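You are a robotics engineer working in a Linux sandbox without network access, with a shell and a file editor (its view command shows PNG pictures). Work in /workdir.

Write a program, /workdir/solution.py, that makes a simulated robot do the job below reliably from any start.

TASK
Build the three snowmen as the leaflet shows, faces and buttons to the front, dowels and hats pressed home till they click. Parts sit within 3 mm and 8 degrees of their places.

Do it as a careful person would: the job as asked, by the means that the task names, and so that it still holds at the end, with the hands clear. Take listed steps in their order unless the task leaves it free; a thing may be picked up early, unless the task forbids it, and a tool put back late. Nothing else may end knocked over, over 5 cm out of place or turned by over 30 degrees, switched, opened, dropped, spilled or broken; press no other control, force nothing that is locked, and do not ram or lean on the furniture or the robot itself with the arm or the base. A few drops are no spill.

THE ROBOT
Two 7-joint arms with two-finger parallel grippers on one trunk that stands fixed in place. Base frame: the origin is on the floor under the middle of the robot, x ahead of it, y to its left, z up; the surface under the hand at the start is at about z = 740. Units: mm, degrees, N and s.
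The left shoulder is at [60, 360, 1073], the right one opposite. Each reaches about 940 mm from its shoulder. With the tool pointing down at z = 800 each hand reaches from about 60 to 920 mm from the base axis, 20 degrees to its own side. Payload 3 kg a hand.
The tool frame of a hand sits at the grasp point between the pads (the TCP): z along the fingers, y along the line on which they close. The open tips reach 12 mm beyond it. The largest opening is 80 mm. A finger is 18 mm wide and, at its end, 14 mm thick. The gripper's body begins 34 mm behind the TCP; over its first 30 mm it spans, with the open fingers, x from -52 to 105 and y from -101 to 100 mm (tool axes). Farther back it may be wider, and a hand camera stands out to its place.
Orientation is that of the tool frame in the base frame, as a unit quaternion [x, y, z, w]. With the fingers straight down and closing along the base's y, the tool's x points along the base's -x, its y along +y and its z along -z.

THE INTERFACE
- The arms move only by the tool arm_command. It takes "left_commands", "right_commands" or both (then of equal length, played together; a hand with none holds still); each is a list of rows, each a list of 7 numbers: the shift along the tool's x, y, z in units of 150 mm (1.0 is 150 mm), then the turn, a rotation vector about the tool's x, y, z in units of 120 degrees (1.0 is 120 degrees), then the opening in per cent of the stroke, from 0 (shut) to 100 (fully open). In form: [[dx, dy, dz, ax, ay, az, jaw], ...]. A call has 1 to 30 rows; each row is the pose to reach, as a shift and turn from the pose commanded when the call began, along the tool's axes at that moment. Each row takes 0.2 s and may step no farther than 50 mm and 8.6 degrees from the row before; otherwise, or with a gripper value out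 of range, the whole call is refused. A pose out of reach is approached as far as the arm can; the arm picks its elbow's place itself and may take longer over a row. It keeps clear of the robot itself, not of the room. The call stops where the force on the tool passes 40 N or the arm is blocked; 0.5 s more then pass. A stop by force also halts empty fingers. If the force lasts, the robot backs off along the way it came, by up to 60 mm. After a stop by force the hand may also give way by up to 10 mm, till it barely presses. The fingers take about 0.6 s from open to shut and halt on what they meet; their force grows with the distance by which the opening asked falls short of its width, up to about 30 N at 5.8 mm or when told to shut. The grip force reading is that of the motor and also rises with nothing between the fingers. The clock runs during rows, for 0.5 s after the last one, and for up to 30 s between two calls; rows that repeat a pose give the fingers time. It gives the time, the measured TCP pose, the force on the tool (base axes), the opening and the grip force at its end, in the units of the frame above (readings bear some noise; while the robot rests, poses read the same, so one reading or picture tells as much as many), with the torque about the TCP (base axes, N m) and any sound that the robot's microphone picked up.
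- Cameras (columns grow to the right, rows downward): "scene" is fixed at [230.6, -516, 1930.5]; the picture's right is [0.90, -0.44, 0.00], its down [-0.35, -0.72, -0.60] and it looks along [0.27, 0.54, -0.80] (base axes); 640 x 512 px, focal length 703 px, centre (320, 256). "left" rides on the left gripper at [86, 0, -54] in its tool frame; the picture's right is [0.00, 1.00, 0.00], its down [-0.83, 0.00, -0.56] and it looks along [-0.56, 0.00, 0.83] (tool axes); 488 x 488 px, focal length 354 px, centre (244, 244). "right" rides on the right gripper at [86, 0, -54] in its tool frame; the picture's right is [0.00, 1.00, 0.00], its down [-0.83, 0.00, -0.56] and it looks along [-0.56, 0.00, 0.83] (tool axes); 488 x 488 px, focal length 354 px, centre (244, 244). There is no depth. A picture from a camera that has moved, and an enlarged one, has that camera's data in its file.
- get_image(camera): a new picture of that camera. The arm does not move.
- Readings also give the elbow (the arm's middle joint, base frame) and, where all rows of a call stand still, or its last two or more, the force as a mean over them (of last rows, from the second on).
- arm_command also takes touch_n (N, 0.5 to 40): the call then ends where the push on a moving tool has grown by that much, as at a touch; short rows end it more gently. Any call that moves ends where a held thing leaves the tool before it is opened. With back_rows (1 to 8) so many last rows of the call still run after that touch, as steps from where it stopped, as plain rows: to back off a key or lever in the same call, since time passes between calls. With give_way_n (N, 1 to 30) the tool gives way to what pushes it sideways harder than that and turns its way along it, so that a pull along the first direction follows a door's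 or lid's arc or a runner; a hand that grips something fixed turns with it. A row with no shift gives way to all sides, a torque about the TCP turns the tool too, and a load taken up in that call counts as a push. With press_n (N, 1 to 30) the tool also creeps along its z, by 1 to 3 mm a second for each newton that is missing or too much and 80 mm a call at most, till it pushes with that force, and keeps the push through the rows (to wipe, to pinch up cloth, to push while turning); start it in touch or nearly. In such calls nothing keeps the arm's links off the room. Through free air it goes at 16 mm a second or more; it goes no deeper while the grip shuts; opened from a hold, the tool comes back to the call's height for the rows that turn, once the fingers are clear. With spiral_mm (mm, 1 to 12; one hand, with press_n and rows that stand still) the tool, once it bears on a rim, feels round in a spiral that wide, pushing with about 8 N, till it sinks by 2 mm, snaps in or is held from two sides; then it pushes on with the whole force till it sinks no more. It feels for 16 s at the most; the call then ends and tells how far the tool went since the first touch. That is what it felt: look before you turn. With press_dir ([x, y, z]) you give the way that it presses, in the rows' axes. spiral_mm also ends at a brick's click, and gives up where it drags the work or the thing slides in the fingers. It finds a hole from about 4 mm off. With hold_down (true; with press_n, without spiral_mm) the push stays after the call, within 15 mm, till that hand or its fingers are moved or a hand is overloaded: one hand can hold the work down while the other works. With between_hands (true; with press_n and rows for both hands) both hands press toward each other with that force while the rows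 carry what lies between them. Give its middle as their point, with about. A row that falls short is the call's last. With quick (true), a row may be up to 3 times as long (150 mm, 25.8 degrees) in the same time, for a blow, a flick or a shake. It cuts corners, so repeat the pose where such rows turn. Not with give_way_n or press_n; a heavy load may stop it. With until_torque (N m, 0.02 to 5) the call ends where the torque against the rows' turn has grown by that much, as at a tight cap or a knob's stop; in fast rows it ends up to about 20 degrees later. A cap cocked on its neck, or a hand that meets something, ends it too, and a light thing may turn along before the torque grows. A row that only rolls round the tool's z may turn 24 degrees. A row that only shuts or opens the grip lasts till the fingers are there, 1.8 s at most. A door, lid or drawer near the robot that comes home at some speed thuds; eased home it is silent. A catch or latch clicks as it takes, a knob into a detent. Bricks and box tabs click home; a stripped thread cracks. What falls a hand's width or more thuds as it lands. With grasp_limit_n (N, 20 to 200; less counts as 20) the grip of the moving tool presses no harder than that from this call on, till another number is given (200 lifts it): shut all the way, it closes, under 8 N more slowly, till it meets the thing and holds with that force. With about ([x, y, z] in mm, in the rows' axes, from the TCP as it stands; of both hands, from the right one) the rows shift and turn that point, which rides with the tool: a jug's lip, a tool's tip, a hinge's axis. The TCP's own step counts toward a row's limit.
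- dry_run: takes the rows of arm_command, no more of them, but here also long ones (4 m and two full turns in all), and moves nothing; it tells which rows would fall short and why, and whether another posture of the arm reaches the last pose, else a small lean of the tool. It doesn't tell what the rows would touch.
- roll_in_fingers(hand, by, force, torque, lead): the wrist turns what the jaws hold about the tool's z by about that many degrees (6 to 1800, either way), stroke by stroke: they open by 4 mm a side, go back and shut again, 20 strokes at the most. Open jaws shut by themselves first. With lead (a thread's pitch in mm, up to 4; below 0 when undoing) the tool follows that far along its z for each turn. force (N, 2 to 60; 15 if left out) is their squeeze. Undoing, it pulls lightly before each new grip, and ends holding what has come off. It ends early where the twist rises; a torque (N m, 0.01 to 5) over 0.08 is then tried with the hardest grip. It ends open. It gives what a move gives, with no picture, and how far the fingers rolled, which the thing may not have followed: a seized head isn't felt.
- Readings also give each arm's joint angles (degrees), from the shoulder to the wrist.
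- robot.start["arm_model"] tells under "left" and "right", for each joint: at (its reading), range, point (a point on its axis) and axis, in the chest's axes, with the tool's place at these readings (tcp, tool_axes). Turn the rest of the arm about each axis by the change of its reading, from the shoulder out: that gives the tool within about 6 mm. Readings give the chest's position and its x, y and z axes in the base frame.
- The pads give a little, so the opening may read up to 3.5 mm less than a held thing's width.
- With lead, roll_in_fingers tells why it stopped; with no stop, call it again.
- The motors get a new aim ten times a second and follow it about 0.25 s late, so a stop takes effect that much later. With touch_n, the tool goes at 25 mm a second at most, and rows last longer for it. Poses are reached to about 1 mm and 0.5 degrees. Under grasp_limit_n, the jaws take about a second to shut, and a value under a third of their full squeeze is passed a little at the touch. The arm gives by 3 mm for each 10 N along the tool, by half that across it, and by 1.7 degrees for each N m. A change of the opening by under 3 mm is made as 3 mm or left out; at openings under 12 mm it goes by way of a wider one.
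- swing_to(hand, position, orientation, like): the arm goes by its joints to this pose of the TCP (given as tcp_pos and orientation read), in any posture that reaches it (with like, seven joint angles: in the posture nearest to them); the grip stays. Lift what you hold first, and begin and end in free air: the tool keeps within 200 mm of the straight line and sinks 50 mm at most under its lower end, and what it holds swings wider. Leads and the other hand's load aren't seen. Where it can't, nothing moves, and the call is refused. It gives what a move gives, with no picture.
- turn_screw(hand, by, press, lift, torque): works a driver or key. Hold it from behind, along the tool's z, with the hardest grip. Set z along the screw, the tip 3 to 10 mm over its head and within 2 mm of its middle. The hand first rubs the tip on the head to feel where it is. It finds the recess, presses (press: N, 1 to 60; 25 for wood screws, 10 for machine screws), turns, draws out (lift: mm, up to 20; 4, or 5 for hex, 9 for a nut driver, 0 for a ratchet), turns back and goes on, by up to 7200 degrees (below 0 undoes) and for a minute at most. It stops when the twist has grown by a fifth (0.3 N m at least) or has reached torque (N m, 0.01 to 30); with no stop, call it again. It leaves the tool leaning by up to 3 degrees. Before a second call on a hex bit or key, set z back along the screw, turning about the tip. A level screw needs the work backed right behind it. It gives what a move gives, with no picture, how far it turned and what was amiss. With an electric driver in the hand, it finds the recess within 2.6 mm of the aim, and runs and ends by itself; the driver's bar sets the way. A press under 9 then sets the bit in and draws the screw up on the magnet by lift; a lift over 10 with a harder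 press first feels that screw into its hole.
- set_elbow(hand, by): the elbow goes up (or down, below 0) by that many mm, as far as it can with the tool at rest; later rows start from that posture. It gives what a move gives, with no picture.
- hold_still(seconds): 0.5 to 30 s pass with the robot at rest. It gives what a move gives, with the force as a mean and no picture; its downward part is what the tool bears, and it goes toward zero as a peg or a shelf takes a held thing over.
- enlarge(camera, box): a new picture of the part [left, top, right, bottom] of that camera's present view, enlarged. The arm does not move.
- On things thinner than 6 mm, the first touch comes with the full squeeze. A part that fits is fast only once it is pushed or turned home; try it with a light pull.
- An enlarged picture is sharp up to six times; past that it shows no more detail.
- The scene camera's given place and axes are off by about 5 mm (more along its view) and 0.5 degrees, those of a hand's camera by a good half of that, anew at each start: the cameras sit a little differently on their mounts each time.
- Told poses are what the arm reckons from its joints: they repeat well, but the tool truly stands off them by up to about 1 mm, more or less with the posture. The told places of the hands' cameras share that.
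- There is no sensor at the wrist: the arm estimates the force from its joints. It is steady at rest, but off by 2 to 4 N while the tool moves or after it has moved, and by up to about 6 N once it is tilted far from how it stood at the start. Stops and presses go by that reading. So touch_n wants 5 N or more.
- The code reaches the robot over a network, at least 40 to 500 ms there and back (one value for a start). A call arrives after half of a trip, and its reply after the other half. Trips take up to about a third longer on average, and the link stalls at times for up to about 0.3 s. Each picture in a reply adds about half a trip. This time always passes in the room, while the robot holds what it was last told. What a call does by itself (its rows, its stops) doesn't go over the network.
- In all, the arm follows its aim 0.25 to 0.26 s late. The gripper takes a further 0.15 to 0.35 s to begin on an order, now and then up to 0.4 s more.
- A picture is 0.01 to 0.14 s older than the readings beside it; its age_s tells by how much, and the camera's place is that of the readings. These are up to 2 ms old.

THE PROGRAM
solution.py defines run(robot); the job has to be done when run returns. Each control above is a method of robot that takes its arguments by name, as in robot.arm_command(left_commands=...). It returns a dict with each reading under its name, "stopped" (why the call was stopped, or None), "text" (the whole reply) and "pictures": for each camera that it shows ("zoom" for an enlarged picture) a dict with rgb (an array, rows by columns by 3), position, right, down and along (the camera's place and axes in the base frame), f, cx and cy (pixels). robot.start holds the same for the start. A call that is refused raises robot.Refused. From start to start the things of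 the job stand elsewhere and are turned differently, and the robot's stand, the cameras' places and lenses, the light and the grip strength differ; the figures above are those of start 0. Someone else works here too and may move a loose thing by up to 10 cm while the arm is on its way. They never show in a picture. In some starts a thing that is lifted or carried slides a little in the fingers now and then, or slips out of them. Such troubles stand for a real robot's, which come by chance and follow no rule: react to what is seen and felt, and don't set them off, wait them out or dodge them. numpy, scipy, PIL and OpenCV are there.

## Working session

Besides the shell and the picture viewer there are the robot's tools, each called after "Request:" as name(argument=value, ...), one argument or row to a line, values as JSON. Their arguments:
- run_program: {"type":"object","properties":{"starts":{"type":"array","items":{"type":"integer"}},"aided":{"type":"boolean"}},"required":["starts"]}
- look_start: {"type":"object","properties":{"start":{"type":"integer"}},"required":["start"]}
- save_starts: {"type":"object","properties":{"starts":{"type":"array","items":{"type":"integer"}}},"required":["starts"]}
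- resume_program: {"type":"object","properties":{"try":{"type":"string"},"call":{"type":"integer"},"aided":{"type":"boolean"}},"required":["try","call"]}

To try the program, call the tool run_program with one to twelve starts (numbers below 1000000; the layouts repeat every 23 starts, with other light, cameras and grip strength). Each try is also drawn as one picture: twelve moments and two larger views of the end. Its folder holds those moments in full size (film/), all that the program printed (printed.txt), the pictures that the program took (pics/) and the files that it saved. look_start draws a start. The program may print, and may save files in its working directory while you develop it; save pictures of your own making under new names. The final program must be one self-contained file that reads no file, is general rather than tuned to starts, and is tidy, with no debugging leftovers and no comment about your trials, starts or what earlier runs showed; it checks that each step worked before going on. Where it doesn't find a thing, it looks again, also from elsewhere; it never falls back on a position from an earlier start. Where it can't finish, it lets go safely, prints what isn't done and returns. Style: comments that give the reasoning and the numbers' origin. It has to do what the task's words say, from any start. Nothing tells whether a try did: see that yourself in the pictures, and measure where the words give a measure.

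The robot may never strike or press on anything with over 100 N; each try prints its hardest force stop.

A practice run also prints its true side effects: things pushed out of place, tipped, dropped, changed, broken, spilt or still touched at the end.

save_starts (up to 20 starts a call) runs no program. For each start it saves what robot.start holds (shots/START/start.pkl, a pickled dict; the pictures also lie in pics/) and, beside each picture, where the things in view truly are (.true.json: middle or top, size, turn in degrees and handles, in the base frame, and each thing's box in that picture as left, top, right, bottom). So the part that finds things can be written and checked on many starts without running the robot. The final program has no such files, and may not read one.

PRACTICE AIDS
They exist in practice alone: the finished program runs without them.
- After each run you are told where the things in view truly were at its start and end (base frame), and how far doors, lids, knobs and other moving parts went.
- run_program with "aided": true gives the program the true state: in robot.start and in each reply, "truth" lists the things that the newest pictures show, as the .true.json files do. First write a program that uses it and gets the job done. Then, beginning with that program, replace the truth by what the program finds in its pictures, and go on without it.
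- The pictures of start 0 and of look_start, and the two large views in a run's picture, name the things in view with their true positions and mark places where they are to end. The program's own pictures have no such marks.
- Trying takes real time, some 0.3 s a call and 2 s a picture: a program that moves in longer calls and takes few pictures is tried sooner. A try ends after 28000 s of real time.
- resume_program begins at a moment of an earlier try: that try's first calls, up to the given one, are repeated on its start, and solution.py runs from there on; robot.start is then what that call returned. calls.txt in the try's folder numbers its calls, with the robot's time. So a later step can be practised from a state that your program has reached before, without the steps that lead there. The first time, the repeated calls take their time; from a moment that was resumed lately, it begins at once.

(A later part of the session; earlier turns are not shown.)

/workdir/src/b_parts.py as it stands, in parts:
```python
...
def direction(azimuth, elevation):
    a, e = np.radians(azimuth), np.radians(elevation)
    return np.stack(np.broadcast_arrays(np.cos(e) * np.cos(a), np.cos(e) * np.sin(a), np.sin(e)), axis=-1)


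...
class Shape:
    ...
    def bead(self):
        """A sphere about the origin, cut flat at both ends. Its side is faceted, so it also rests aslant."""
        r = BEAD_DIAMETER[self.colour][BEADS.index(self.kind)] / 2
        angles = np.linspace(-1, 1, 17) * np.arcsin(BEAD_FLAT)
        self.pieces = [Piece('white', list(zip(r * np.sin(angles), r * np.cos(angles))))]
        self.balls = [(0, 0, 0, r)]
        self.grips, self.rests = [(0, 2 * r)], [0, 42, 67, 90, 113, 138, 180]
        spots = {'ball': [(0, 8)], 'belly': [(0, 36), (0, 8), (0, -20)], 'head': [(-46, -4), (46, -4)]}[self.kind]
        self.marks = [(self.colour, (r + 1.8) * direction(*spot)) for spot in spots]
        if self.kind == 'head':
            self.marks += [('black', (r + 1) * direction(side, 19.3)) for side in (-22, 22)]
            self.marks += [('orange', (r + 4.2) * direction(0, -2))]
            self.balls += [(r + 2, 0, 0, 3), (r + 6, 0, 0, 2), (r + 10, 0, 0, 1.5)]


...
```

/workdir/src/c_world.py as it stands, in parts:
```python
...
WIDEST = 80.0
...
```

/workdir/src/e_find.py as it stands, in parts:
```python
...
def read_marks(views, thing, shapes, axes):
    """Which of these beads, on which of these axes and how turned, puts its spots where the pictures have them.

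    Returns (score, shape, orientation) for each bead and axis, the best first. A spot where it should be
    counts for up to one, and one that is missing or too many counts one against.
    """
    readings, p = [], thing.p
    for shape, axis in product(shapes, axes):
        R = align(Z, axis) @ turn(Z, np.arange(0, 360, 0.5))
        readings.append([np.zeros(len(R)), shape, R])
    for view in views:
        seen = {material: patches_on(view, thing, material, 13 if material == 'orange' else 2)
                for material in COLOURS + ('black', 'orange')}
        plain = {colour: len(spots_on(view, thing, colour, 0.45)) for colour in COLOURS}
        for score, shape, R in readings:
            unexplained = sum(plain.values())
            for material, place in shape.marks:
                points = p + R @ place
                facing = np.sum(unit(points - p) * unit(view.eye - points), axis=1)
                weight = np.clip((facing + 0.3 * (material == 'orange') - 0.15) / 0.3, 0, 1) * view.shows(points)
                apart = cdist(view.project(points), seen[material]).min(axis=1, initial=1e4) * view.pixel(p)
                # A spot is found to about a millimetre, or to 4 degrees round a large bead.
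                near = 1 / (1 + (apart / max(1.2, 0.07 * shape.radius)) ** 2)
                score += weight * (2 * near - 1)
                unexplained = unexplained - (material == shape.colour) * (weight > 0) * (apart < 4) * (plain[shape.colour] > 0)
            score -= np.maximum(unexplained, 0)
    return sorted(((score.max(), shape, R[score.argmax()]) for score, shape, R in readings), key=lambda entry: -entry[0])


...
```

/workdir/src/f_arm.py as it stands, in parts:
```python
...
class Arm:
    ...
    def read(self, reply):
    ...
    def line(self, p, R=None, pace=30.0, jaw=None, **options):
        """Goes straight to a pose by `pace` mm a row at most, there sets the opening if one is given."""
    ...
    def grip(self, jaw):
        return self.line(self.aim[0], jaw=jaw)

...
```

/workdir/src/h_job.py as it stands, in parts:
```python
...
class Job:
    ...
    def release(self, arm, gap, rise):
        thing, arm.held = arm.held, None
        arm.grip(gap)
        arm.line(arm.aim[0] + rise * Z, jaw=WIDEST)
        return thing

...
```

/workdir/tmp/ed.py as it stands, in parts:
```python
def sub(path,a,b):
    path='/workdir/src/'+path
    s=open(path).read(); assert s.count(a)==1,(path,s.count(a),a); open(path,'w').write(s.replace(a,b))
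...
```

```bash
cd /workdir && cat src/h_job.py
```

```text
# ---------------------------------------------------------------- the job

# Places (from the base) over which pictures are taken: first the usual ones, then the rest of the table.
SURVEY = {'left': [(-70, 330), (170, 340), (90, 60)], 'right': [(70, -290)]}
SEARCH = [(-240, 380), (-240, 100), (-240, -170), (-200, -420), (0, 440), (290, 220), (40, -120), (230, -370)]
PARK = {'left': (400, 480, 1050), 'right': (480, -300, 1050)}     # before each shoulder, out of the other arm's way
ALL_ROUND = np.arange(0, 360, 15)


class Job:
    def __init__(self, robot):
        self.robot, self.bench = robot, Bench()
        self.arms = left, right = Arm(robot, 'left', self.bench), Arm(robot, 'right', self.bench)
        left.other, right.other = right, left
        self.focus = np.zeros(3)        # where the part in question was last known to be

    # ---- arms

    def park(self, arm):
        place = np.array([PARK[arm.side]], float)
        if np.linalg.norm(arm.p - place) > 10:
            (q,), (cost,) = arm.postures(place, hand_axes([180], [0]))
            if np.isinf(cost):
                raise Trouble(f'the {arm.side} arm cannot park')
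            arm.swing(q)

    def arms_for(self, point):
        """The arms, the better one for that place first. Both reach the base and what lies just right of it."""
        return self.arms if self.bench.local(point)[1] > -140 else self.arms[::-1]

    def face(self, point, azimuths, elevations, distances, arms=None, size=10.0, skip=(), toll=None):
        """Brings a camera to look at the point from one of these sides, with a free view of `size` mm round it."""
        bench = self.bench
        for arm in arms or self.arms_for(point):
            self.park(arm.other)
            p, R = arm.camera_poses(point, *grid(azimuths, elevations, distances))
            sight = p + R @ CAMERA_PLACE - point
            runs = np.arange(size + 8, 150, 12)
            cone = np.concatenate([point + unit(sight)[:, None] * runs[:, None],
                                   np.broadcast_to(size * (1 - runs / 220)[:, None], (len(p), len(runs), 1))], axis=2)
            hidden = -np.minimum(bench.room(cone, OBSTACLES), between(cone, bench.balls(skip)))
            cost = np.maximum(hidden, 0) / 2 + (toll(unit(sight)) if toll else 0)
            cost[~arm.reaches(p, R) | (bench.hand_room(p, R, WIDEST) < 14)] = np.inf
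            best = np.argsort(cost)[:min(100, np.isfinite(cost).sum())]
            q, seconds = arm.postures(p[best], R[best])
            if np.isfinite(seconds).any():
                arm.swing(q[(cost[best] + seconds).argmin()])
                return arm
        raise Trouble('no place for the camera')

    # ---- getting to know the bench

    def locate_base(self):
        """The rings in a start picture; where the arms hide them, both hands step to the right till they show."""
        pictures = self.robot.start['pictures']
        for _ in range(3):
            for view in [arm.seen(pictures[arm.side]) for arm in self.arms] + [View(pictures['scene'])]:
                found = find_base(view)
                if found:
                    self.bench.origin, self.bench.axes = found
                    return
            for arm in self.arms[::-1]:
                arm.line(arm.p - 130 * Y)
            pictures = {name: self.robot.get_image(camera=name)['pictures'][name] for name in pictures}
        raise Trouble('the base is not to be seen')

    def calibrate(self, arm):
        """Pictures of the rings from above, from both sides and from near by show how the camera is mounted."""
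        views, spread = [], np.array([-20, 0, 20])
        for azimuth, elevation, distance in (0, 82, 380), (90, 60, 270), (0, 56, 200), (-90, 60, 270), (0, 40, 300), (0, 75, 230):
            middle = self.bench.point(0, 0, BASE_TOP)
            try:
                self.face(middle, azimuth + spread, elevation + spread / 4, [distance], [arm],
                          toll=lambda sight: angle(-sight, direction(azimuth, -elevation)) / 8)
            except Trouble:
                continue
            views.append(arm.view(middle, 115 if views else 170))
            if len(views) == 1:
                self.bench.origin, self.bench.axes = find_base(views[0]) or (self.bench.origin, self.bench.axes)
            result = len(views) >= 4 and calibrate(views, self.bench)
            if result:
                arm.mount, self.bench.origin, self.bench.axes = result
                return
        raise Trouble(f'the {arm.side} camera does not see the rings well enough')

    def survey(self, spot, distance=370):
        point = self.bench.point(*spot, TABLE_TOP + 10)
        arm = self.face(point, ALL_ROUND[::2], (66, 76, 86), [distance], toll=lambda sight: 12 * (1 - sight[:, 2]))
        observe(self.bench, arm.view())

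    # ---- finding a part

    def candidates(self, shape, tolerance):
        """The part itself, or else the unnamed ones of its sort and about its size, the likeliest first."""
        things = [thing for thing in self.bench.things if thing.named and thing.shape is shape]
        if things or shape.kind in ('dowel', 'scarf'):
            return things
        things = [thing for thing in self.bench.things if not thing.named and thing.shape.is_bead == shape.is_bead
                  and abs(thing.shape.radius - shape.radius) <= (tolerance if shape.is_bead else np.inf)]
        return sorted(things, key=lambda thing: (thing.examined, thing.moves, abs(thing.shape.radius - shape.radius)))

    def find(self, shape):
        """The part, seen from near by; or a bead that may be it, but has to be moved before it can be read."""
        spots = [spot for side in SURVEY.values() for spot in side] + SEARCH
        spots.sort(key=lambda spot: np.linalg.norm(self.bench.local(self.focus)[:2] - spot))
        spots = [tuple(self.bench.local(self.focus)[:2])] + spots
        for looks in range(45):
            things = self.candidates(shape, 2.1 if looks < 4 or spots else 20)
            if things and things[0].examined:
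                self.focus = things[0].p
                return things[0]
            try:
                if things:
                    self.examine(things[0])
                elif spots:
                    self.survey(spots.pop(0), 320)
                else:
                    break
            except Trouble as trouble:
                print(f'While looking for the {shape.name}: {trouble}')
        return None

    def examine(self, thing):
        thing.examined, self.focus = True, thing.p
        if thing.shape.is_bead:
            self.examine_bead(thing)
        elif thing.pixel > 0.7 or not thing.named:
            # It is looked for anew, as a far picture may have mistaken it.
            arm = self.face(thing.p, ALL_ROUND, (42, 52), (170, 210), size=thing.shape.radius, skip=[thing])
            self.bench.things.remove(thing)
            observe(self.bench, arm.view())
            for seen in self.bench.things:
                if seen.shape.kind == thing.shape.kind and np.linalg.norm(seen.p - thing.p) < 30:
                    seen.examined, seen.moves = True, thing.moves

    def examine_bead(self, thing):
        """Walks the camera round a bead till its hole and its spots have shown what it is and how it lies."""
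        bench, views = self.bench, []
        thing.oriented = False

        def toll(sight):
            """Toward the face if there is a hint of it, and away from the sides seen already."""
            novelty = np.min([85 + 0 * sight[:, 0]] + [angle(sight, view.eye - thing.p) for view in views], axis=0)
            if thing.hint is None:
                return -novelty / 5 + 4 * sight[:, 2]
            return -np.minimum(novelty, 25) / 2 + angle(sight, thing.hint + 0.5 * Z) / 5

        while len(views) < 5 and not thing.oriented:
            arm = self.face(thing.p, ALL_ROUND, (30, 42, 60), (165, 220), size=thing.shape.radius, skip=[thing], toll=toll)
            views.append(arm.view(thing.p, thing.shape.radius + 18))
            views[-1].hide(bench.balls([thing]))
            thing.hint, thing.pixel = None, 0.4
            unnamed = [shape for shape in BEAD_SHAPES
                       if not any(other.named and other.shape is shape for other in bench.things)]
            if read_bead(bench, views, thing, unnamed) < 0.4:
                bench.things.remove(thing)
                observe(bench, arm.view())
                return

    # ---- carrying a part

    def grasp(self, arm, thing, plan):
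        bench, R, rise = self.bench, plan.pick.R, plan.pick.rise * Z
        arm.swing(plan.pick.posture)
        observe(bench, arm.view())
        if thing not in bench.things:
            raise Trouble('it is no longer where it was')
        p = thing.p - R @ plan.hold.p
        if bench.hand_room(p[None], R[None], plan.gap)[0] < -0.8:
            raise Trouble('something is in the way of the fingers')
        arm.line(p + rise, R, jaw=plan.gap)
        arm.line(p, R, touch_n=8)
        landed = np.linalg.norm(arm.p - p) < 3
        if landed:
            arm.grip(0)
        # The pads give, so the opening reads up to 3.5 mm less than the part's width.
        if not landed or not -5 < arm.width - plan.width < 3:
            thing.examined, thing.pixel = False, np.inf
            arm.grip(plan.gap)
            arm.line(p + rise, R, jaw=WIDEST)
            raise Trouble('the fingers did not close on it' if landed else 'the hand met something')
        # The fingers have drawn it to their middle.
        offset = (thing.p - arm.p) @ arm.R
        offset[1] = plan.hold.p[1]
        arm.held, arm.hold = thing, (offset, arm.R.T @ thing.R if thing.shape.is_bead else plan.hold.R)
        arm.gripped, arm.pick = arm.width, plan.pick._replace(p=p)

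    def lift(self, arm, rise):
        """Guarded, since a part that sticks on its dowel would take the light base with it."""
        arm.line(arm.aim[0] + rise * Z, **({'touch_n': 9} if rise > HOVER else {}))
        if arm.has_lost() or arm.aim[0][2] > arm.p[2] + 5 or self.engaged(arm.held):
            raise Trouble('it did not come up with the hand')

    def approach(self, arm, destination, gap):
        """Carries the part to over its destination, by the hold it really has."""
        choice = destination(arm, arm.held, Holds(arm.hold[0][None], arm.hold[1][None], 0), gap).best()
        if np.isinf(choice.cost):
            raise Trouble('it cannot be put there as it is held')
        arm.swing(choice.posture)
        if arm.has_lost():
            raise Trouble('it has slipped out')
        return choice

    def gauge_hold(self, arm, view, may_have_slid=True):
        """Measures how the part sits in the fingers, where it may have slid or turned."""
        thing = arm.held
        shape = thing.shape
        view.hide(self.bench.balls([thing]))

        def fitted(play, shift=np.zeros(3), tilt=0):
            return fit(shape.pieces, thing.p + arm.R @ shift, turn(arm.R[:, 1], tilt) @ thing.R, [view], 4.0,
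                       (play, min(play, 1.2), play), arm.R, tilt_slack=0.01 if shape.is_bead else 4)

        # One picture shows distance badly, so the hold is trusted unless a slid one fits clearly better.
        best = fitted(0.6 if may_have_slid else 0.2)
        if may_have_slid:
            starts = [(np.zeros(3), 0)] if best.support > 0.6 else product(
                [(x, 0, z) for x in (-7, 0, 7) for z in (-7, 0, 7)], [0] if shape.is_bead else (-12, -6, 0, 6, 12))
            slid = max((fitted(5.0, *start) for start in starts), key=lambda result: result.support)
            best = slid if slid.support > best.support + 0.08 else best
        if best.support < 0.3:
            raise Trouble('it is not to be seen in the fingers')
        R = best.R
        if shape.is_bead:
            axis, clear = find_hole([view], best.p, shape.radius, R[:, 2], 16)
            # The grasp itself is truer than this measure, unless the bead has turned by some degrees.
            if clear > 0.5 and angle(axis, R[:, 2]) > 3:
                R = align(R[:, 2], axis) @ R
        thing.p, thing.R = best.p, R
        arm.hold = (thing.p - arm.p) @ arm.R, arm.R.T @ R

    def move_part(self, arm, p, R, **options):
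        """Moves the hand straight so that the part it holds comes to that pose."""
        tool = R @ arm.hold[1].T
        return arm.line(p - tool @ arm.hold[0], tool, **options)

    def release(self, arm, gap, rise):
        thing, arm.held = arm.held, None
        arm.grip(gap)
        arm.line(arm.aim[0] + rise * Z, jaw=WIDEST)
        return thing

    def set_down(self, arm, gap):
        thing = arm.held
        choice = self.approach(arm, on_the_table, gap)
        p, R = thing.p - choice.rise * Z, thing.R
        try:
            self.gauge_hold(arm, arm.view())
        except Trouble:
            pass                        # the touch finds the table all the same
        p[2] = self.bench.ground(p) + thing.shape.stand(R)
        self.move_part(arm, p - 0.7 * Z, R, touch_n=7)
        thing.p, self.focus = np.append(thing.p[:2], p[2]), p
        self.release(arm, gap, choice.rise)
        thing.hint = thing.R[:, 0] if thing.oriented else None
        thing.examined, thing.pixel, thing.moves = False, np.inf, thing.moves + 1

    # ---- building

    def sight_guide(self, arm):
        """Measures the part in the fingers and what it goes onto in one picture, so that the camera's errors cancel.

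        Returns the mouth of the socket or the tip of the dowel, and the direction of the way in.
        """
        bench, thing = self.bench, arm.held
        colour = thing.shape.colour
        view = arm.view()
        self.gauge_hold(arm, view)
        if thing.shape.kind == 'dowel':
            R = align(thing.R[:, 2], Z) @ thing.R
            self.move_part(arm, bench.socket(colour) + (10 - thing.shape.low) * Z, R)
            view = arm.view(bench.socket(colour) + 5 * Z, 24)
            self.gauge_hold(arm, view, may_have_slid=False)
            view.hide(bench.balls())
            ring = find_socket(view, colour, bench.socket(colour))
            if ring.support < 0.4:
                raise Trouble('its socket is not to be seen')
            return ring.p, Z
        dowel = next(other for other in bench.things if other.built and other.shape is SHAPES['dowel', colour])
        view.hide(bench.balls([dowel]))
        tip = dowel.shape.pieces[1:]
        result = fit(tip, dowel.p, dowel.R, [view], 4.0, (0.4, 0.4, 0.5), tilt_slack=2, pivot=dowel.shape.low)
        if result.support < 0.35:
            raise Trouble('its dowel is not to be seen')
        dowel.p, dowel.R = result.p, result.R
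        return dowel.p + dowel.shape.high * dowel.R[:, 2], dowel.R[:, 2]

    def engaged(self, thing):
        """Whether a part is on its dowel, or a dowel in its socket."""
        shape, seat = thing.shape, self.bench.seat(thing.shape)[0]
        mouth = BASE_TOP if shape.kind == 'dowel' else BASE_TOP - SOCKET_DEPTH + DOWEL_LENGTH[shape.colour]
        return np.linalg.norm((thing.p - seat)[:2]) < 7 and seat[2] - 5 < thing.p[2] < mouth - shape.low - 2

    def enter(self, arm, gap):
        """Brings the held part onto its dowel, or the dowel into its socket. Returns the direction it came from."""
        thing = arm.held
        shape, (seat, front) = thing.shape, self.bench.seat(thing.shape)
        for _ in range(3):
            choice = self.approach(arm, on_its_seat, gap)
            mouth, axis = self.sight_guide(arm)
            R = align(Z, axis) @ front if shape.is_bead else align(thing.R[:, 2], axis) @ thing.R
            entry = mouth - shape.low * axis
            self.move_part(arm, entry + max(thing.p[2] - entry[2], 5) * axis, R)
            self.move_part(arm, entry - 6 * axis, R, pace=2, touch_n=7)
            if arm.has_lost():
                raise Trouble('it has slipped out')
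            if self.engaged(thing):
                return axis
            # It stands on the rim: up again, and a new look.
            self.move_part(arm, entry + (seat[2] + choice.rise - entry[2]) * Z, R)
        raise Trouble('it does not go in')

    def settle(self, arm, axis, gap):
        """Takes an engaged part down to its seat and lets go. Returns whether it was heard to click."""
        thing = arm.held
        shape, (seat, front) = thing.shape, self.bench.seat(thing.shape)
        R = arm.aim[1] @ arm.hold[1]
        aim = arm.aim[0] + arm.aim[1] @ arm.hold[0]
        home, R = aim - axis * (aim[2] - seat[2]) / axis[2], align(Z, axis) @ front if shape.is_bead else R
        # The arm yields 0.6 mm for each newton, so a press has to aim well beyond the seat. The second
        # one goes so far that the palm takes over if a dowel slides in the fingers.
        pushes = [(20, 20), (45 if shape.kind == 'dowel' else 25, 30)] if shape.clicks else [(1.5, 8), (6, 16)]
        for beyond, force in pushes:
            reply = self.move_part(arm, home - beyond * axis, R, pace=2 if shape.clicks else 5, touch_n=force)
            clicked = 'snap' in reply['text']
            if clicked or not shape.clicks and thing.p[2] < seat[2] + 2 or arm.has_lost():
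                break
        arm.aim = arm.p, arm.R
        self.release(arm, gap, rise_from(self.bench, shape, seat) + max(0, home[2] - thing.p[2]))
        thing.p, thing.R, self.focus = home, R, seat
        return clicked

    def check(self, arm, thing, clicked):
        """Looks from the front whether the part sits at its height and, if it is a bead, looks ahead."""
        bench, shape = self.bench, thing.shape
        seat, front = bench.seat(shape)
        stack = [thing] + [other for other in bench.things if other.built and other.shape.colour == shape.colour]
        arm = self.face(thing.p, (-20, 0, 20), (15, 25, 35), (170, 220, 280), [arm, arm.other], shape.radius, stack,
                        toll=lambda sight: angle(sight, front[:, 0] + 0.3 * Z) / 8)
        view = arm.view(thing.p, shape.radius + 20)
        view.hide(bench.balls(stack))
        result = max((fit(shape.pieces, thing.p + up * Z, thing.R, [view], 4.0, (0.7, 0.7, 8)) for up in (0, 7)),
                     key=lambda result: result.support)
        if result.support < 0.3 and not clicked:
            bench.things.remove(thing)
            raise Trouble('it is not on its snowman')
        if not clicked:
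            thing.p = result.p
        high, turned = thing.p[2] - seat[2], 0.0
        if shape.is_bead:
            score, _, thing.R = read_marks([centred(view, thing)], thing, [shape], (Z, -Z))[0]
            thing.examined = score > 0.3
            turned = np.linalg.norm(turn_between(thing.R, front)) if thing.examined else 180
        # Well within what the task allows, to leave room for the error of this measure.
        if high > 2.3 or turned > 4.5:
            raise Trouble(f'it sits {high:.1f} mm high and {turned:.0f} degrees turned')
        thing.built = True

    def advance(self, thing):
        """One grasp: the part goes to its seat, or to the table to be taken better. Returns whether it is built in."""
        for arm in self.arms_for(thing.p):
            self.park(arm.other)
            plan = plan_move(arm, thing)
            if plan:
                break
        else:
            thing.examined, thing.pixel, thing.moves = False, np.inf, thing.moves + 1
            raise Trouble('no grasp is free')
        # What is on its dowel already and only sits high or a little turned is put right where it is.
        in_place = self.engaged(thing) and (
            not thing.shape.is_bead or np.linalg.norm(turn_between(thing.R, self.bench.seat(thing.shape)[1])) < 40)
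        self.grasp(arm, thing, plan)
        if not in_place:
            self.lift(arm, plan.pick.rise)
            if plan.destination is on_the_table:
                self.set_down(arm, plan.gap)
                return False
        axis = thing.R[:, 2] if in_place else self.enter(arm, plan.gap)
        self.check(arm, thing, self.settle(arm, axis, plan.gap))
        return True

    def put_back(self, arm, gap):
        """Takes the part back the way it came."""
        arm.swing(arm.pick.posture)
        arm.line(arm.pick.p, arm.pick.R, touch_n=7)
        self.release(arm, gap, arm.pick.rise)

    def empty_hand(self, arm):
        """After a trouble: notes it if the part has slipped out, and else sets it down."""
        thing, gap = arm.held, arm.gripped + 12
        for way_out in self.set_down, self.put_back, None:
            arm.read(self.robot.hold_still(seconds=1))
            thing.examined, thing.pixel, self.focus = False, np.inf, thing.p
            if arm.has_lost() or self.engaged(thing) or not way_out:
                if not arm.has_lost():
                    arm.line(arm.p - (arm.p[2] - TABLE_TOP) * Z, touch_n=7)
                self.bench.things.remove(self.release(arm, gap, HOVER))
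                return
            try:
                return way_out(arm, gap)
            except Trouble as trouble:
                print(f'While setting down the {thing.shape.name}: {trouble}')

    def build(self, shape):
        for _ in range(10):
            thing = self.find(shape)
            if not thing:
                print(f'The {shape.name} is not to be found.')
                break
            try:
                if self.advance(thing):
                    return True
            except Trouble as trouble:
                print(f'The {shape.name}: {trouble}')
                for arm in self.arms:
                    if arm.held:
                        self.empty_hand(arm)
        return False

    def work(self, to_do):
        self.locate_base()
        for arm in self.arms:
            self.calibrate(arm)
            for spot in SURVEY[arm.side]:
                self.survey(spot)
        for shape in list(to_do):
            # Nothing goes onto a snowman that lacks a lower part.
            if next(other for other in to_do if other.colour == shape.colour) is shape and self.build(shape):
                to_do.remove(shape)
        for arm in self.arms:
            self.park(arm)


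def run(robot):
    to_do = list(SHAPES.values())
    try:
        Job(robot).work(to_do)
    except Trouble as trouble:
        print(f'Stopped: {trouble}')
    print('Not done: ' + ', '.join(shape.name for shape in to_do) if to_do else 'All three snowmen are built.')
```

```bash
cd /workdir && cat exp/dev.py mk.sh tmp/lib.py tmp/ed.py tmp/t18.py tmp/t20.py tmp/t16.py; ls runs shots | head -60
```

```text
# ---- development wrapper
import pickle, traceback, time
np.set_printoptions(suppress=True,precision=1,linewidth=200)
LOG=[];LIMIT=[1200,6]
class Spy:
    def __init__(s,r): s.r=r; s.start=r.start; s.Refused=r.Refused; s.t=0; s.truth={}; s.note(r.start)
    def note(s,r):
        for t in r.get('truth') or []: s.truth[t['name']]=t
    def __getattr__(s,n):
        def f(**k):
            if s.t>LIMIT[0] or sum('TROUBLE' in l for l in DEV)>LIMIT[1]: raise RuntimeError('dev limit')
            try: r=getattr(s.r,n)(**k)
            except s.Refused as e:
                LOG.append((n,k,str(e))); raise
            s.t=r.get('t',s.t); s.note(r)
            LOG.append((n,k,dict(r,pictures={c:{a:b for a,b in p.items() if a!='rgb'} for c,p in (r.get('pictures') or {}).items()})))
            ex=[l for l in r['text'].split('\n') if l.startswith('heard')]
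            if r.get('stopped') or ex: note('   call',len(LOG),n,'stopped:',(r.get('stopped') or '')[:60],ex)
            return r
        return f
DEV=[]
def note(*a):
    s=' '.join(str(x) for x in a); DEV.append(s)
def wrap(cls,name,after=None):
    old=getattr(cls,name)
    def new(self,*a,**k):
        n0=len(LOG)
        try: r=old(self,*a,**k)
        except Trouble as e:
            note(f'[{n0}-{len(LOG)}] t{self.robot.t:.0f}',name,'TROUBLE',e); raise
        note(f'[{n0}-{len(LOG)}] t{self.robot.t:.0f}',name,after(self,r,*a,**k) if after else ''); return r
    setattr(cls,name,new)
def lean(R): return [int(round(x)) for x in(np.degrees(np.arctan2(R[1,0],R[0,0])),np.degrees(np.arctan2(R[2,0],-R[2,2])),90-angle(R[2],Y))]
def desc(j,t):
    s=f"{t.shape.name}{'' if t.named else '?'}{'' if t.oriented else '~'} {t.p} tilt {angle(t.R[:,2],Z):.1f} yaw {(np.degrees(np.arctan2(t.R[1,0],t.R[0,0]))+270)%360-180:.1f}"
    for n,x in j.robot.truth.items():
        w=n.split()
        if w[0]==t.shape.colour and t.shape.kind in w: s+=f" | T {x['centre']} {x['tilt']} {x['yaw']}"
    return s
wrap(Job,'calibrate',lambda j,r,a:f'{a.mount.round(2).tolist()} {j.bench.origin} {j.bench.axes[1,0]*57.3:.2f} white {a.white}')
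wrap(Job,'survey',lambda j,r,*a:'; '.join(f"{t.shape.name}{j.bench.local(t.p).round().astype(int).tolist()}" for t in j.bench.things if not t.built))
wrap(Job,'examine',lambda j,r,t:desc(j,t)+('' if t in j.bench.things else ' removed'))
wrap(Job,'grasp',lambda j,r,a,t,p:f'{t.shape.name} {a.side} {p.destination.__name__} cost {p.cost:.0f} {lean(p.pick.R)} hold {a.hold[0]} w {a.width}/{p.width}')
wrap(Job,'gauge_hold',lambda j,r,a,*x,**k:f'hold {a.hold[0]} axis {a.hold[1][:,2].round(3).tolist()} w {a.width} tool {lean(a.R)}')
wrap(Job,'sight_guide',lambda j,r,a:f'{r[0]} {r[1].round(3).tolist()}')
wrap(Job,'set_down',lambda j,r,a,g:'')
wrap(Job,'release',lambda j,r,*a:desc(j,r))
wrap(Job,'enter');wrap(Job,'lift');wrap(Job,'settle',lambda j,r,*a:f'clicked {r}')
wrap(Job,'check',lambda j,r,a,t,c:desc(j,t)+f' high {t.p[2]-j.bench.seat(t.shape)[0][2]:.1f}')
wrap(Job,'approach',lambda j,r,*a:f'cost {r.cost:.1f}')
_run=run
def run(robot):
    try: _run(Spy(robot))
    except Exception: print(traceback.format_exc()[-900:])
    finally:
        pickle.dump((dict(robot.start,pictures={c:{a:b for a,b in p.items() if a!='rgb'} for c,p in robot.start['pictures'].items()}),LOG),open('log.pkl','wb')); open('dev.txt','w').write('\n'.join(DEV)+'\n')
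#!/bin/bash
cd /workdir; if [ "$1" = dev ]; then cat src/*.py exp/dev.py $2 > solution.py; else cat src/*.py > solution.py; fi; python3 -m pyflakes solution.py 2>/dev/null; python3 -c "exec(open('solution.py').read())"; wc -l solution.py
import pickle,json,sys,time,glob
for _f in sorted(glob.glob('/workdir/src/*.py')): exec(compile(open(_f).read(),_f,'exec'))
from PIL import Image
np.set_printoptions(suppress=True,precision=2,linewidth=200)
def overlay(view,items,rgb=None):
    im=np.clip(view.rgb if rgb is None else rgb,0,255).astype(np.uint8).copy()
    for pieces,p,R in items:
        for m,P,N in view.outline(pieces,p,R):
            for u in view.project(P): cv2.circle(im,tuple(np.rint(u*8).astype(int)),7,(255,0,255),-1,cv2.LINE_AA,3)
    return im
def montage(ims,n,path='/workdir/tmp/g.png',size=None):
    if size: ims=[cv2.resize(i,(size,size),interpolation=cv2.INTER_AREA) for i in ims]
    ims=list(ims)+[ims[0]*0]*(-len(ims)%n)
    Image.fromarray(np.vstack([np.hstack(ims[i:i+n]) for i in range(0,len(ims),n)])).save(path)
def truth(s):
    T={}
    for c in ['scene','left','right']:
        for t in json.load(open(f'/workdir/shots/{s}/pics/000_{c}.true.json'))['things']: T[t['name']]=t
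    return T
def start(s): return pickle.load(open(f'/workdir/shots/{s}/start.pkl','rb'))
def logview(l,mount=np.zeros(6),white=np.full(3,185.)):
    h=l['cam'];r=l['read'];p=np.array(r[h+'_tcp_pos']);R=Rotation.from_quat(r[h+'_orientation']).as_matrix()
    v=View(dict(l,position=p+R@CAMERA_PLACE),mount,white)
    for box in fingers(r[h+'_grip_width']):
        v.paint(v.robot,p+(box.middle+(box.grid()-box.middle)*(1+1.2/box.half))@R.T,1)
    v.hide(np.zeros((0,4)));v.tool=p,R
    return v
exec(open('/workdir/tmp/rp.py').read())
import re
class Run:
    """Views of a logged run, with the mounts that it had found."""
    def __init__(s,run):
        s.d,s.S,s.L=load(run);s.start=s.S;s.bench=b=Bench();s.arms={h:Arm(s,h,b) for h in('left','right')}
        s.arms['left'].other,s.arms['right'].other=s.arms['right'],s.arms['left']
        for h,l in zip(('left','right'),[l for l in open(s.d+'/dev.txt') if ' calibrate [' in l]):
            m=re.search(r'calibrate (\[.*?\]) \[(.*?)\] (\S+)',l);s.arms[h].mount=np.array(eval(m[1]));b.origin=np.array(m[2].split(),float);b.axes=turn(Z,float(m[3]))
    def view(s,i):
        r=next((r for n,k,r in s.L[:i][::-1] if not isinstance(r,str) and 'left_tcp_pos' in r),s.S)
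        for a in s.arms.values(): a.read(r)
        s.arm=s.arms[s.L[i-1][1]['camera']]
        return s.arm.seen(pic(s.d,s.L,i))
    def truth(s,i):
        T={}
        for n,k,r in s.L[:i]:
            if not isinstance(r,str):
                for t in r.get('truth') or []: T[t['name']]=t
        return T
def sub(path,a,b):
    path='/workdir/src/'+path
    s=open(path).read(); assert s.count(a)==1,(path,s.count(a),a); open(path,'w').write(s.replace(a,b))
def cut(path,a,b,new):
    path='/workdir/src/'+path
    s=open(path).read(); i=s.index(a); j=s.index(b,i) if b else len(s); open(path,'w').write(s[:i]+new+s[j:])
exec(open('/workdir/tmp/lib.py').read())
r=Run('010_start0');b=r.bench
for name,a,z in(('red buttoned ball',427,429),('green buttoned ball',510,512),('red buttoned belly',513,515),('blue buttoned ball',528,536),('red cheeked head',537,542),('blue buttoned belly',543,545),('green cheeked head',546,548),('blue cheeked head',549,550),('green buttoned belly',600,605)):
    T=r.truth(z)[name];w=name.split();sh=SHAPES[w[2],w[0]];p=np.array(T['centre'])-(w[2]=='head')*5*direction(T['yaw']-90,0)
    th=Thing(sh,p+[1,1,0],np.eye(3));vs=[]
    for i in range(a,z+1):
        if r.L[i-1][0]!='enlarge': continue
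        vs.append(r.view(i));sup=read_bead(b,vs,th,BEAD_SHAPES)
        ax,cl=find_hole(vs,th.p,th.shape.radius);rd=read_marks(vs,th,[sh],(Z,-Z))
        yaw=(np.degrees(np.arctan2(th.R[1,0],th.R[0,0]))+90+180)%360-180
        print(f"{name:21s} {i} sup {sup:.2f} cl {cl:.2f} ax {angle(ax,Z):.1f} {[round(x[0],1) for x in rd]} {th.shape.name:11s} {th.oriented} tilt {angle(th.R[:,2],Z):.0f} yaw {yaw:.1f}/{T['yaw']} dp {th.p-p}")
b.things=[]
for i in (16,18,20,31): observe(b,r.view(i))
print([(t.shape.name+'?'*(not t.named),b.local(t.p).round().astype(int).tolist()) for t in b.things if not t.shape.is_bead])
exec(open('/workdir/tmp/lib.py').read())
r=Run('010_start0');ims=[]
for name,i in(('blue buttoned ball',529),('green buttoned belly',602),('red buttoned belly',515),('blue buttoned belly',545)):
    T=r.truth(i)[name];w=name.split();sh=SHAPES[w[2],w[0]];th=Thing(sh,np.array(T['centre']),np.eye(3))
    v=centred(r.view(i),th);rd=read_marks([v],th,[sh],(Z,-Z));print(name,[round(x[0],2) for x in rd],{c:len(spots_on(v,th,c,.45)) for c in COLOURS})
    im=overlay(v,[(sh.pieces,th.p,np.eye(3))])
    for m,pl in sh.marks: cv2.circle(im,tuple(v.project(th.p+rd[0][2]@pl).astype(int)),2,(255,255,0),-1)
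    for uv in patches_on(v,th,w[0],2): cv2.circle(im,tuple(uv.astype(int)),2,(0,255,255),-1)
    ims.append(im[94:394,94:394])
montage(ims,4,size=380)
exec(open('/workdir/tmp/lib.py').read())
class Fake:
    def __init__(s,k): s.start=start(k)
def world(k,rng):
    r=Fake(k);b=Bench();L,R=Arm(r,'left',b),Arm(r,'right',b);L.other,R.other=R,L;T=truth(k)
    for col,dy in(('red',0),('green',-70),('blue',70)):
        if f'{col} scarf ring' in T: o=np.array(T[f'{col} scarf ring']['centre'])*[1,1,0]-[145,dy+.5,0]
    b.origin=o;th={}
    for n,t in T.items():
        w=n.split()
        if w[2] in BEADS:
            s=SHAPES[w[2],w[0]];Rr=turn(Z,t['yaw']-90)@turn(Y,t['tilt'])@turn(Z,rng.uniform(0,360) if 0<t['tilt']<180 else 0)
            p=np.array(t['centre']);p[2]=b.ground(p)+s.stand(Rr);x=Thing(s,p,Rr);x.named=x.oriented=True;th[s]=x
    for c,y,ys,h in zip(COLOURS,(-319.5,-379.5,-259.5),(0,-70,70),((15,-360),(-5,-210),(15,-285))):
        s=SHAPES['dowel',c];th[s]=Thing(s,b.point(145,y,753-s.low),np.eye(3))
        s=SHAPES['scarf',c];th[s]=Thing(s,b.point(145,ys,760),np.eye(3))
        s=SHAPES['hat',c];th[s]=Thing(s,b.point(*h,749-s.low),np.eye(3))
    b.things=list(th.values())
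    for a,p in((L,(400,480,1050.)),(R,(480,-300,1050.))):
        a.park=a.postures(np.array([p]),hand_axes(180,0)[None])[0][0];put(a,a.park)
    return b,L,R,th
def put(a,q): a.q=q;(a.p,),(a.R,)=a.chain.tool(q)
def lean(R): return [int(round(x)) for x in(np.degrees(np.arctan2(R[1,0],R[0,0])),np.degrees(np.arctan2(R[2,0],-R[2,2])),90-angle(R[2],Y))]
if __name__=='__main__':
  V=len(sys.argv)==2
  for k in map(int,sys.argv[1:]):
    b,L,R,th=world(k,np.random.default_rng(k));t0=time.time();out=[]
    for kind in STEPS:
        for c in COLOURS:
            s=SHAPES[kind,c]
            if s not in th:
                x=Thing(s,*b.seat(s));x.named=x.oriented=x.built=True;b.things.append(x);out.append('-');continue
            x=th[s];a=L if b.local(x.p)[1]>-140 else R;put(a.other,a.other.park);tag=''
            for it in range(5):
                t=time.time();P=plan_move(a,x)
                if P is None: tag+='X';break
                try: n1=len(a.route(P.pick.posture))
                except Trouble: n1=0;tag+='r'
                put(a,P.pick.posture);a.held=x;a.hold=P.hold.p,P.hold.R;a.jaw=a.width=P.width
                h=Holds(P.hold.p[None],P.hold.R[None],0)
                ch=P.destination(a,x,h,P.gap).best()
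                try: n2=len(a.route(ch.posture))
                except Trouble: n2=0;tag+='R'
                if V: print(s.name,P.destination.__name__,'cost %.1f'%P.cost,'tilt',round(angle(x.R[:,2],Z)),lean(P.pick.R),P.hold.p.round(1),'->',lean(ch.R),b.local(ch.p).round(),'%.1f'%ch.cost,'room %.1f %.1f'%(b.hand_room(P.pick.p[None],P.pick.R[None],P.gap)[0],b.hand_room(ch.p[None],ch.R[None],P.gap,[x])[0]),n1,n2,'%.1fs'%(time.time()-t))
                put(a,ch.posture);a.held=None;a.jaw=a.width=80;x.p,x.R=ch.p+ch.R@P.hold.p,ch.R@P.hold.R
                if P.destination is on_its_seat: x.built=True;tag+='%d'%P.cost;break
                x.moves+=1;tag+='s'
            out.append(tag)
    print(k,' '.join(out),'%.0fs'%(time.time()-t0),flush=True)
runs:
003_start3
004_start3
005_start3
006_start1
006_start22
007_start0
008_start0
009_start0
010_start0

shots:
0
1
10
11
12
13
14
15
16
17
18
19
2
20
21
22
3
4
5
6
7
8
9
```

```bash
cd /workdir && cat > tmp/e1.py <<'E'
exec(open('/workdir/tmp/ed.py').read())
sub('b_parts.py',"spots = {'ball': [(0, 8)], 'belly': [(0, 36), (0, 8), (0, -20)], 'head': [(-46, -4), (46, -4)]}[self.kind]","spots = {'ball': [(0, 9)], 'belly': [(0, 36), (0, 9), (0, -17)], 'head': [(-45, -2), (45, -2)]}[self.kind]")
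sub('b_parts.py',"(r + 1.8) * direction(*spot)","(r + 1.2) * direction(*spot)")
sub('e_find.py',"max(1.2, 0.07 * shape.radius)","max(1.8, 0.1 * shape.radius)")
E
python3 tmp/e1.py; python3 tmp/t18.py; cat tmp/t19.py
```

```text
red buttoned ball     429 sup 0.83 cl 0.64 ax 1.3 [np.float64(1.0), np.float64(-1.0)] red ball    True tilt 0 yaw -51.5/-52.0 dp [ 1.4   0.96 -0.16]
green buttoned ball   512 sup 0.85 cl 0.72 ax 1.5 [np.float64(1.0), np.float64(-1.0)] green ball  True tilt 0 yaw -106.0/-106.0 dp [ 0.47 -0.28  0.14]
red buttoned belly    515 sup 0.82 cl 0.91 ax 1.1 [np.float64(2.4), np.float64(0.6)] red belly   True tilt 0 yaw 78.5/79.0 dp [0.3  2.11 0.21]
blue buttoned ball    529 sup 0.88 cl 0.95 ax 1.6 [np.float64(1.0), np.float64(-1.0)] blue ball   True tilt 0 yaw -166.5/-167.0 dp [-0.42  0.46 -0.47]
blue buttoned ball    531 sup 0.78 cl 0.83 ax 1.0 [np.float64(0.9), np.float64(-1.0)] blue ball   True tilt 0 yaw -166.5/-167.0 dp [-0.5   1.51 -0.13]
blue buttoned ball    533 sup 0.78 cl 0.95 ax 1.0 [np.float64(1.5), np.float64(-1.0)] blue ball   True tilt 0 yaw -167.5/-167.0 dp [-0.51  1.5  -0.09]
blue buttoned ball    536 sup 0.70 cl 0.93 ax 1.3 [np.float64(1.7), np.float64(-1.0)] blue ball   True tilt 0 yaw -167.5/-167.0 dp [-0.47  1.22 -0.2 ]
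red cheeked head      540 sup 0.78 cl 0.94 ax 0.8 [np.float64(0.3), np.float64(0.0)] red head    False tilt 0 yaw 90.0/162.0 dp [-0.05 -0.45  0.75]
red cheeked head      542 sup 0.66 cl 0.85 ax 1.3 [np.float64(4.0), np.float64(0.8)] red head    True tilt 0 yaw 162.5/162.0 dp [-0.82 -0.45  0.57]
blue buttoned belly   545 sup 0.82 cl 0.83 ax 0.2 [np.float64(2.9), np.float64(0.4)] blue belly  True tilt 0 yaw -12.5/-13.0 dp [-0.11  0.63 -0.68]
green cheeked head    548 sup 0.84 cl 0.56 ax 2.6 [np.float64(0.7), np.float64(0.1)] blue belly  False tilt 0 yaw 90.0/-156.0 dp [ 1.16 -1.08  0.91]
blue cheeked head     550 sup 0.83 cl 0.79 ax 1.9 [np.float64(4.7), np.float64(0.8)] blue head   True tilt 0 yaw -53.5/-53.0 dp [1.95 0.66 0.17]
green buttoned belly  602 sup 0.90 cl 0.96 ax 2.0 [np.float64(1.8), np.float64(0.5)] green belly True tilt 0 yaw -177.0/-177.0 dp [-0.47  0.4   0.01]
green buttoned belly  605 sup 0.51 cl 0.95 ax 2.2 [np.float64(1.9), np.float64(0.5)] green belly True tilt 0 yaw -177.0/-177.0 dp [0.03 0.56 0.51]
[('red scarf', [145, 3, 760]), ('green scarf', [147, -67, 760]), ('blue scarf', [145, 72, 760]), ('red dowel', [146, -318, 892]), ('green dowel', [147, -379, 874]), ('blue dowel', [147, -258, 857]), ('blue hat?', [-1, -211, 755]), ('blue hat?', [17, -283, 764]), ('red hat?', [17, -358, 768]), ('blue hat?', [273, -263, 751])]
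exec(open('/workdir/tmp/lib.py').read())
def show(name,v,T):
    w=name.split();sh=SHAPES[w[2],w[0]];p=np.array(T['centre'])-(w[2]=='head')*5*direction(T['yaw']-90,0)*(1 if T['tilt']==0 else -1)
    th=Thing(sh,p,np.eye(3))
    for _ in range(3): centred(v,th)
    out=[]
    for m,h in((w[0],1.1),('black',.8),('orange',3.5)):
        for uv in patches_on(v,th,m,1):
            ray=v.ray(uv);near=v.eye+ray*(ray@(p-v.eye))-p;r=sh.radius+h;f=np.sqrt(max(0,1-near@near/r**2));d=near/r-f*ray
            if f>.35 and abs(d[2])<.8: out.append((m[:2],round((np.degrees(np.arctan2(d[1],d[0]))-T['yaw']+90+T['tilt']+180)%360-180,1),round(np.degrees(np.arcsin(d[2]))*(1 if T['tilt']==0 else -1),1),round(f,1)))
    if out: print(name,round(np.degrees(np.arcsin(-v.axes[2,2]))),out)
r=Run('010_start0')
for name,a,z in(('red buttoned ball',427,429),('green buttoned ball',510,512),('red buttoned belly',513,515),('blue buttoned ball',528,536),('red cheeked head',537,542),('blue buttoned belly',543,545),('blue cheeked head',549,550),('green buttoned belly',600,605)):
    for i in range(a,z+1):
        if r.L[i-1][0]=='enlarge': show(name,r.view(i),r.truth(z)[name])
for run,s in(('006_start22',22),('006_start1',1)):
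    for l in pickle.load(open(f'runs/{run}/log.pkl','rb')):
        T=truth(s).get(l['tag'])
        if T and T['tilt'] in(0,180): show(l['tag'],View(l,white=np.full(3,185.)),T)
```

```bash
cd /workdir && cat > tmp/e1.py <<'E'
exec(open('/workdir/tmp/ed.py').read())
sub('h_job.py',"        arm.aim = arm.p, arm.R\n        self.release(","        self.release(")
sub('h_job.py',"        arm.grip(gap)\n        arm.line(arm.aim[0] + rise * Z, jaw=WIDEST)\n        return thing","        arm.line(arm.p, jaw=gap)        # aiming where it is takes the push off before the fingers open\n        arm.line(arm.aim[0] + rise * Z, jaw=WIDEST)\n        return thing")
E
python3 tmp/e1.py; sed -i 's/LIMIT=\[1200,6\]/LIMIT=[1300,7]/' exp/dev.py; ./mk.sh dev
```

```text
1876 solution.py
```

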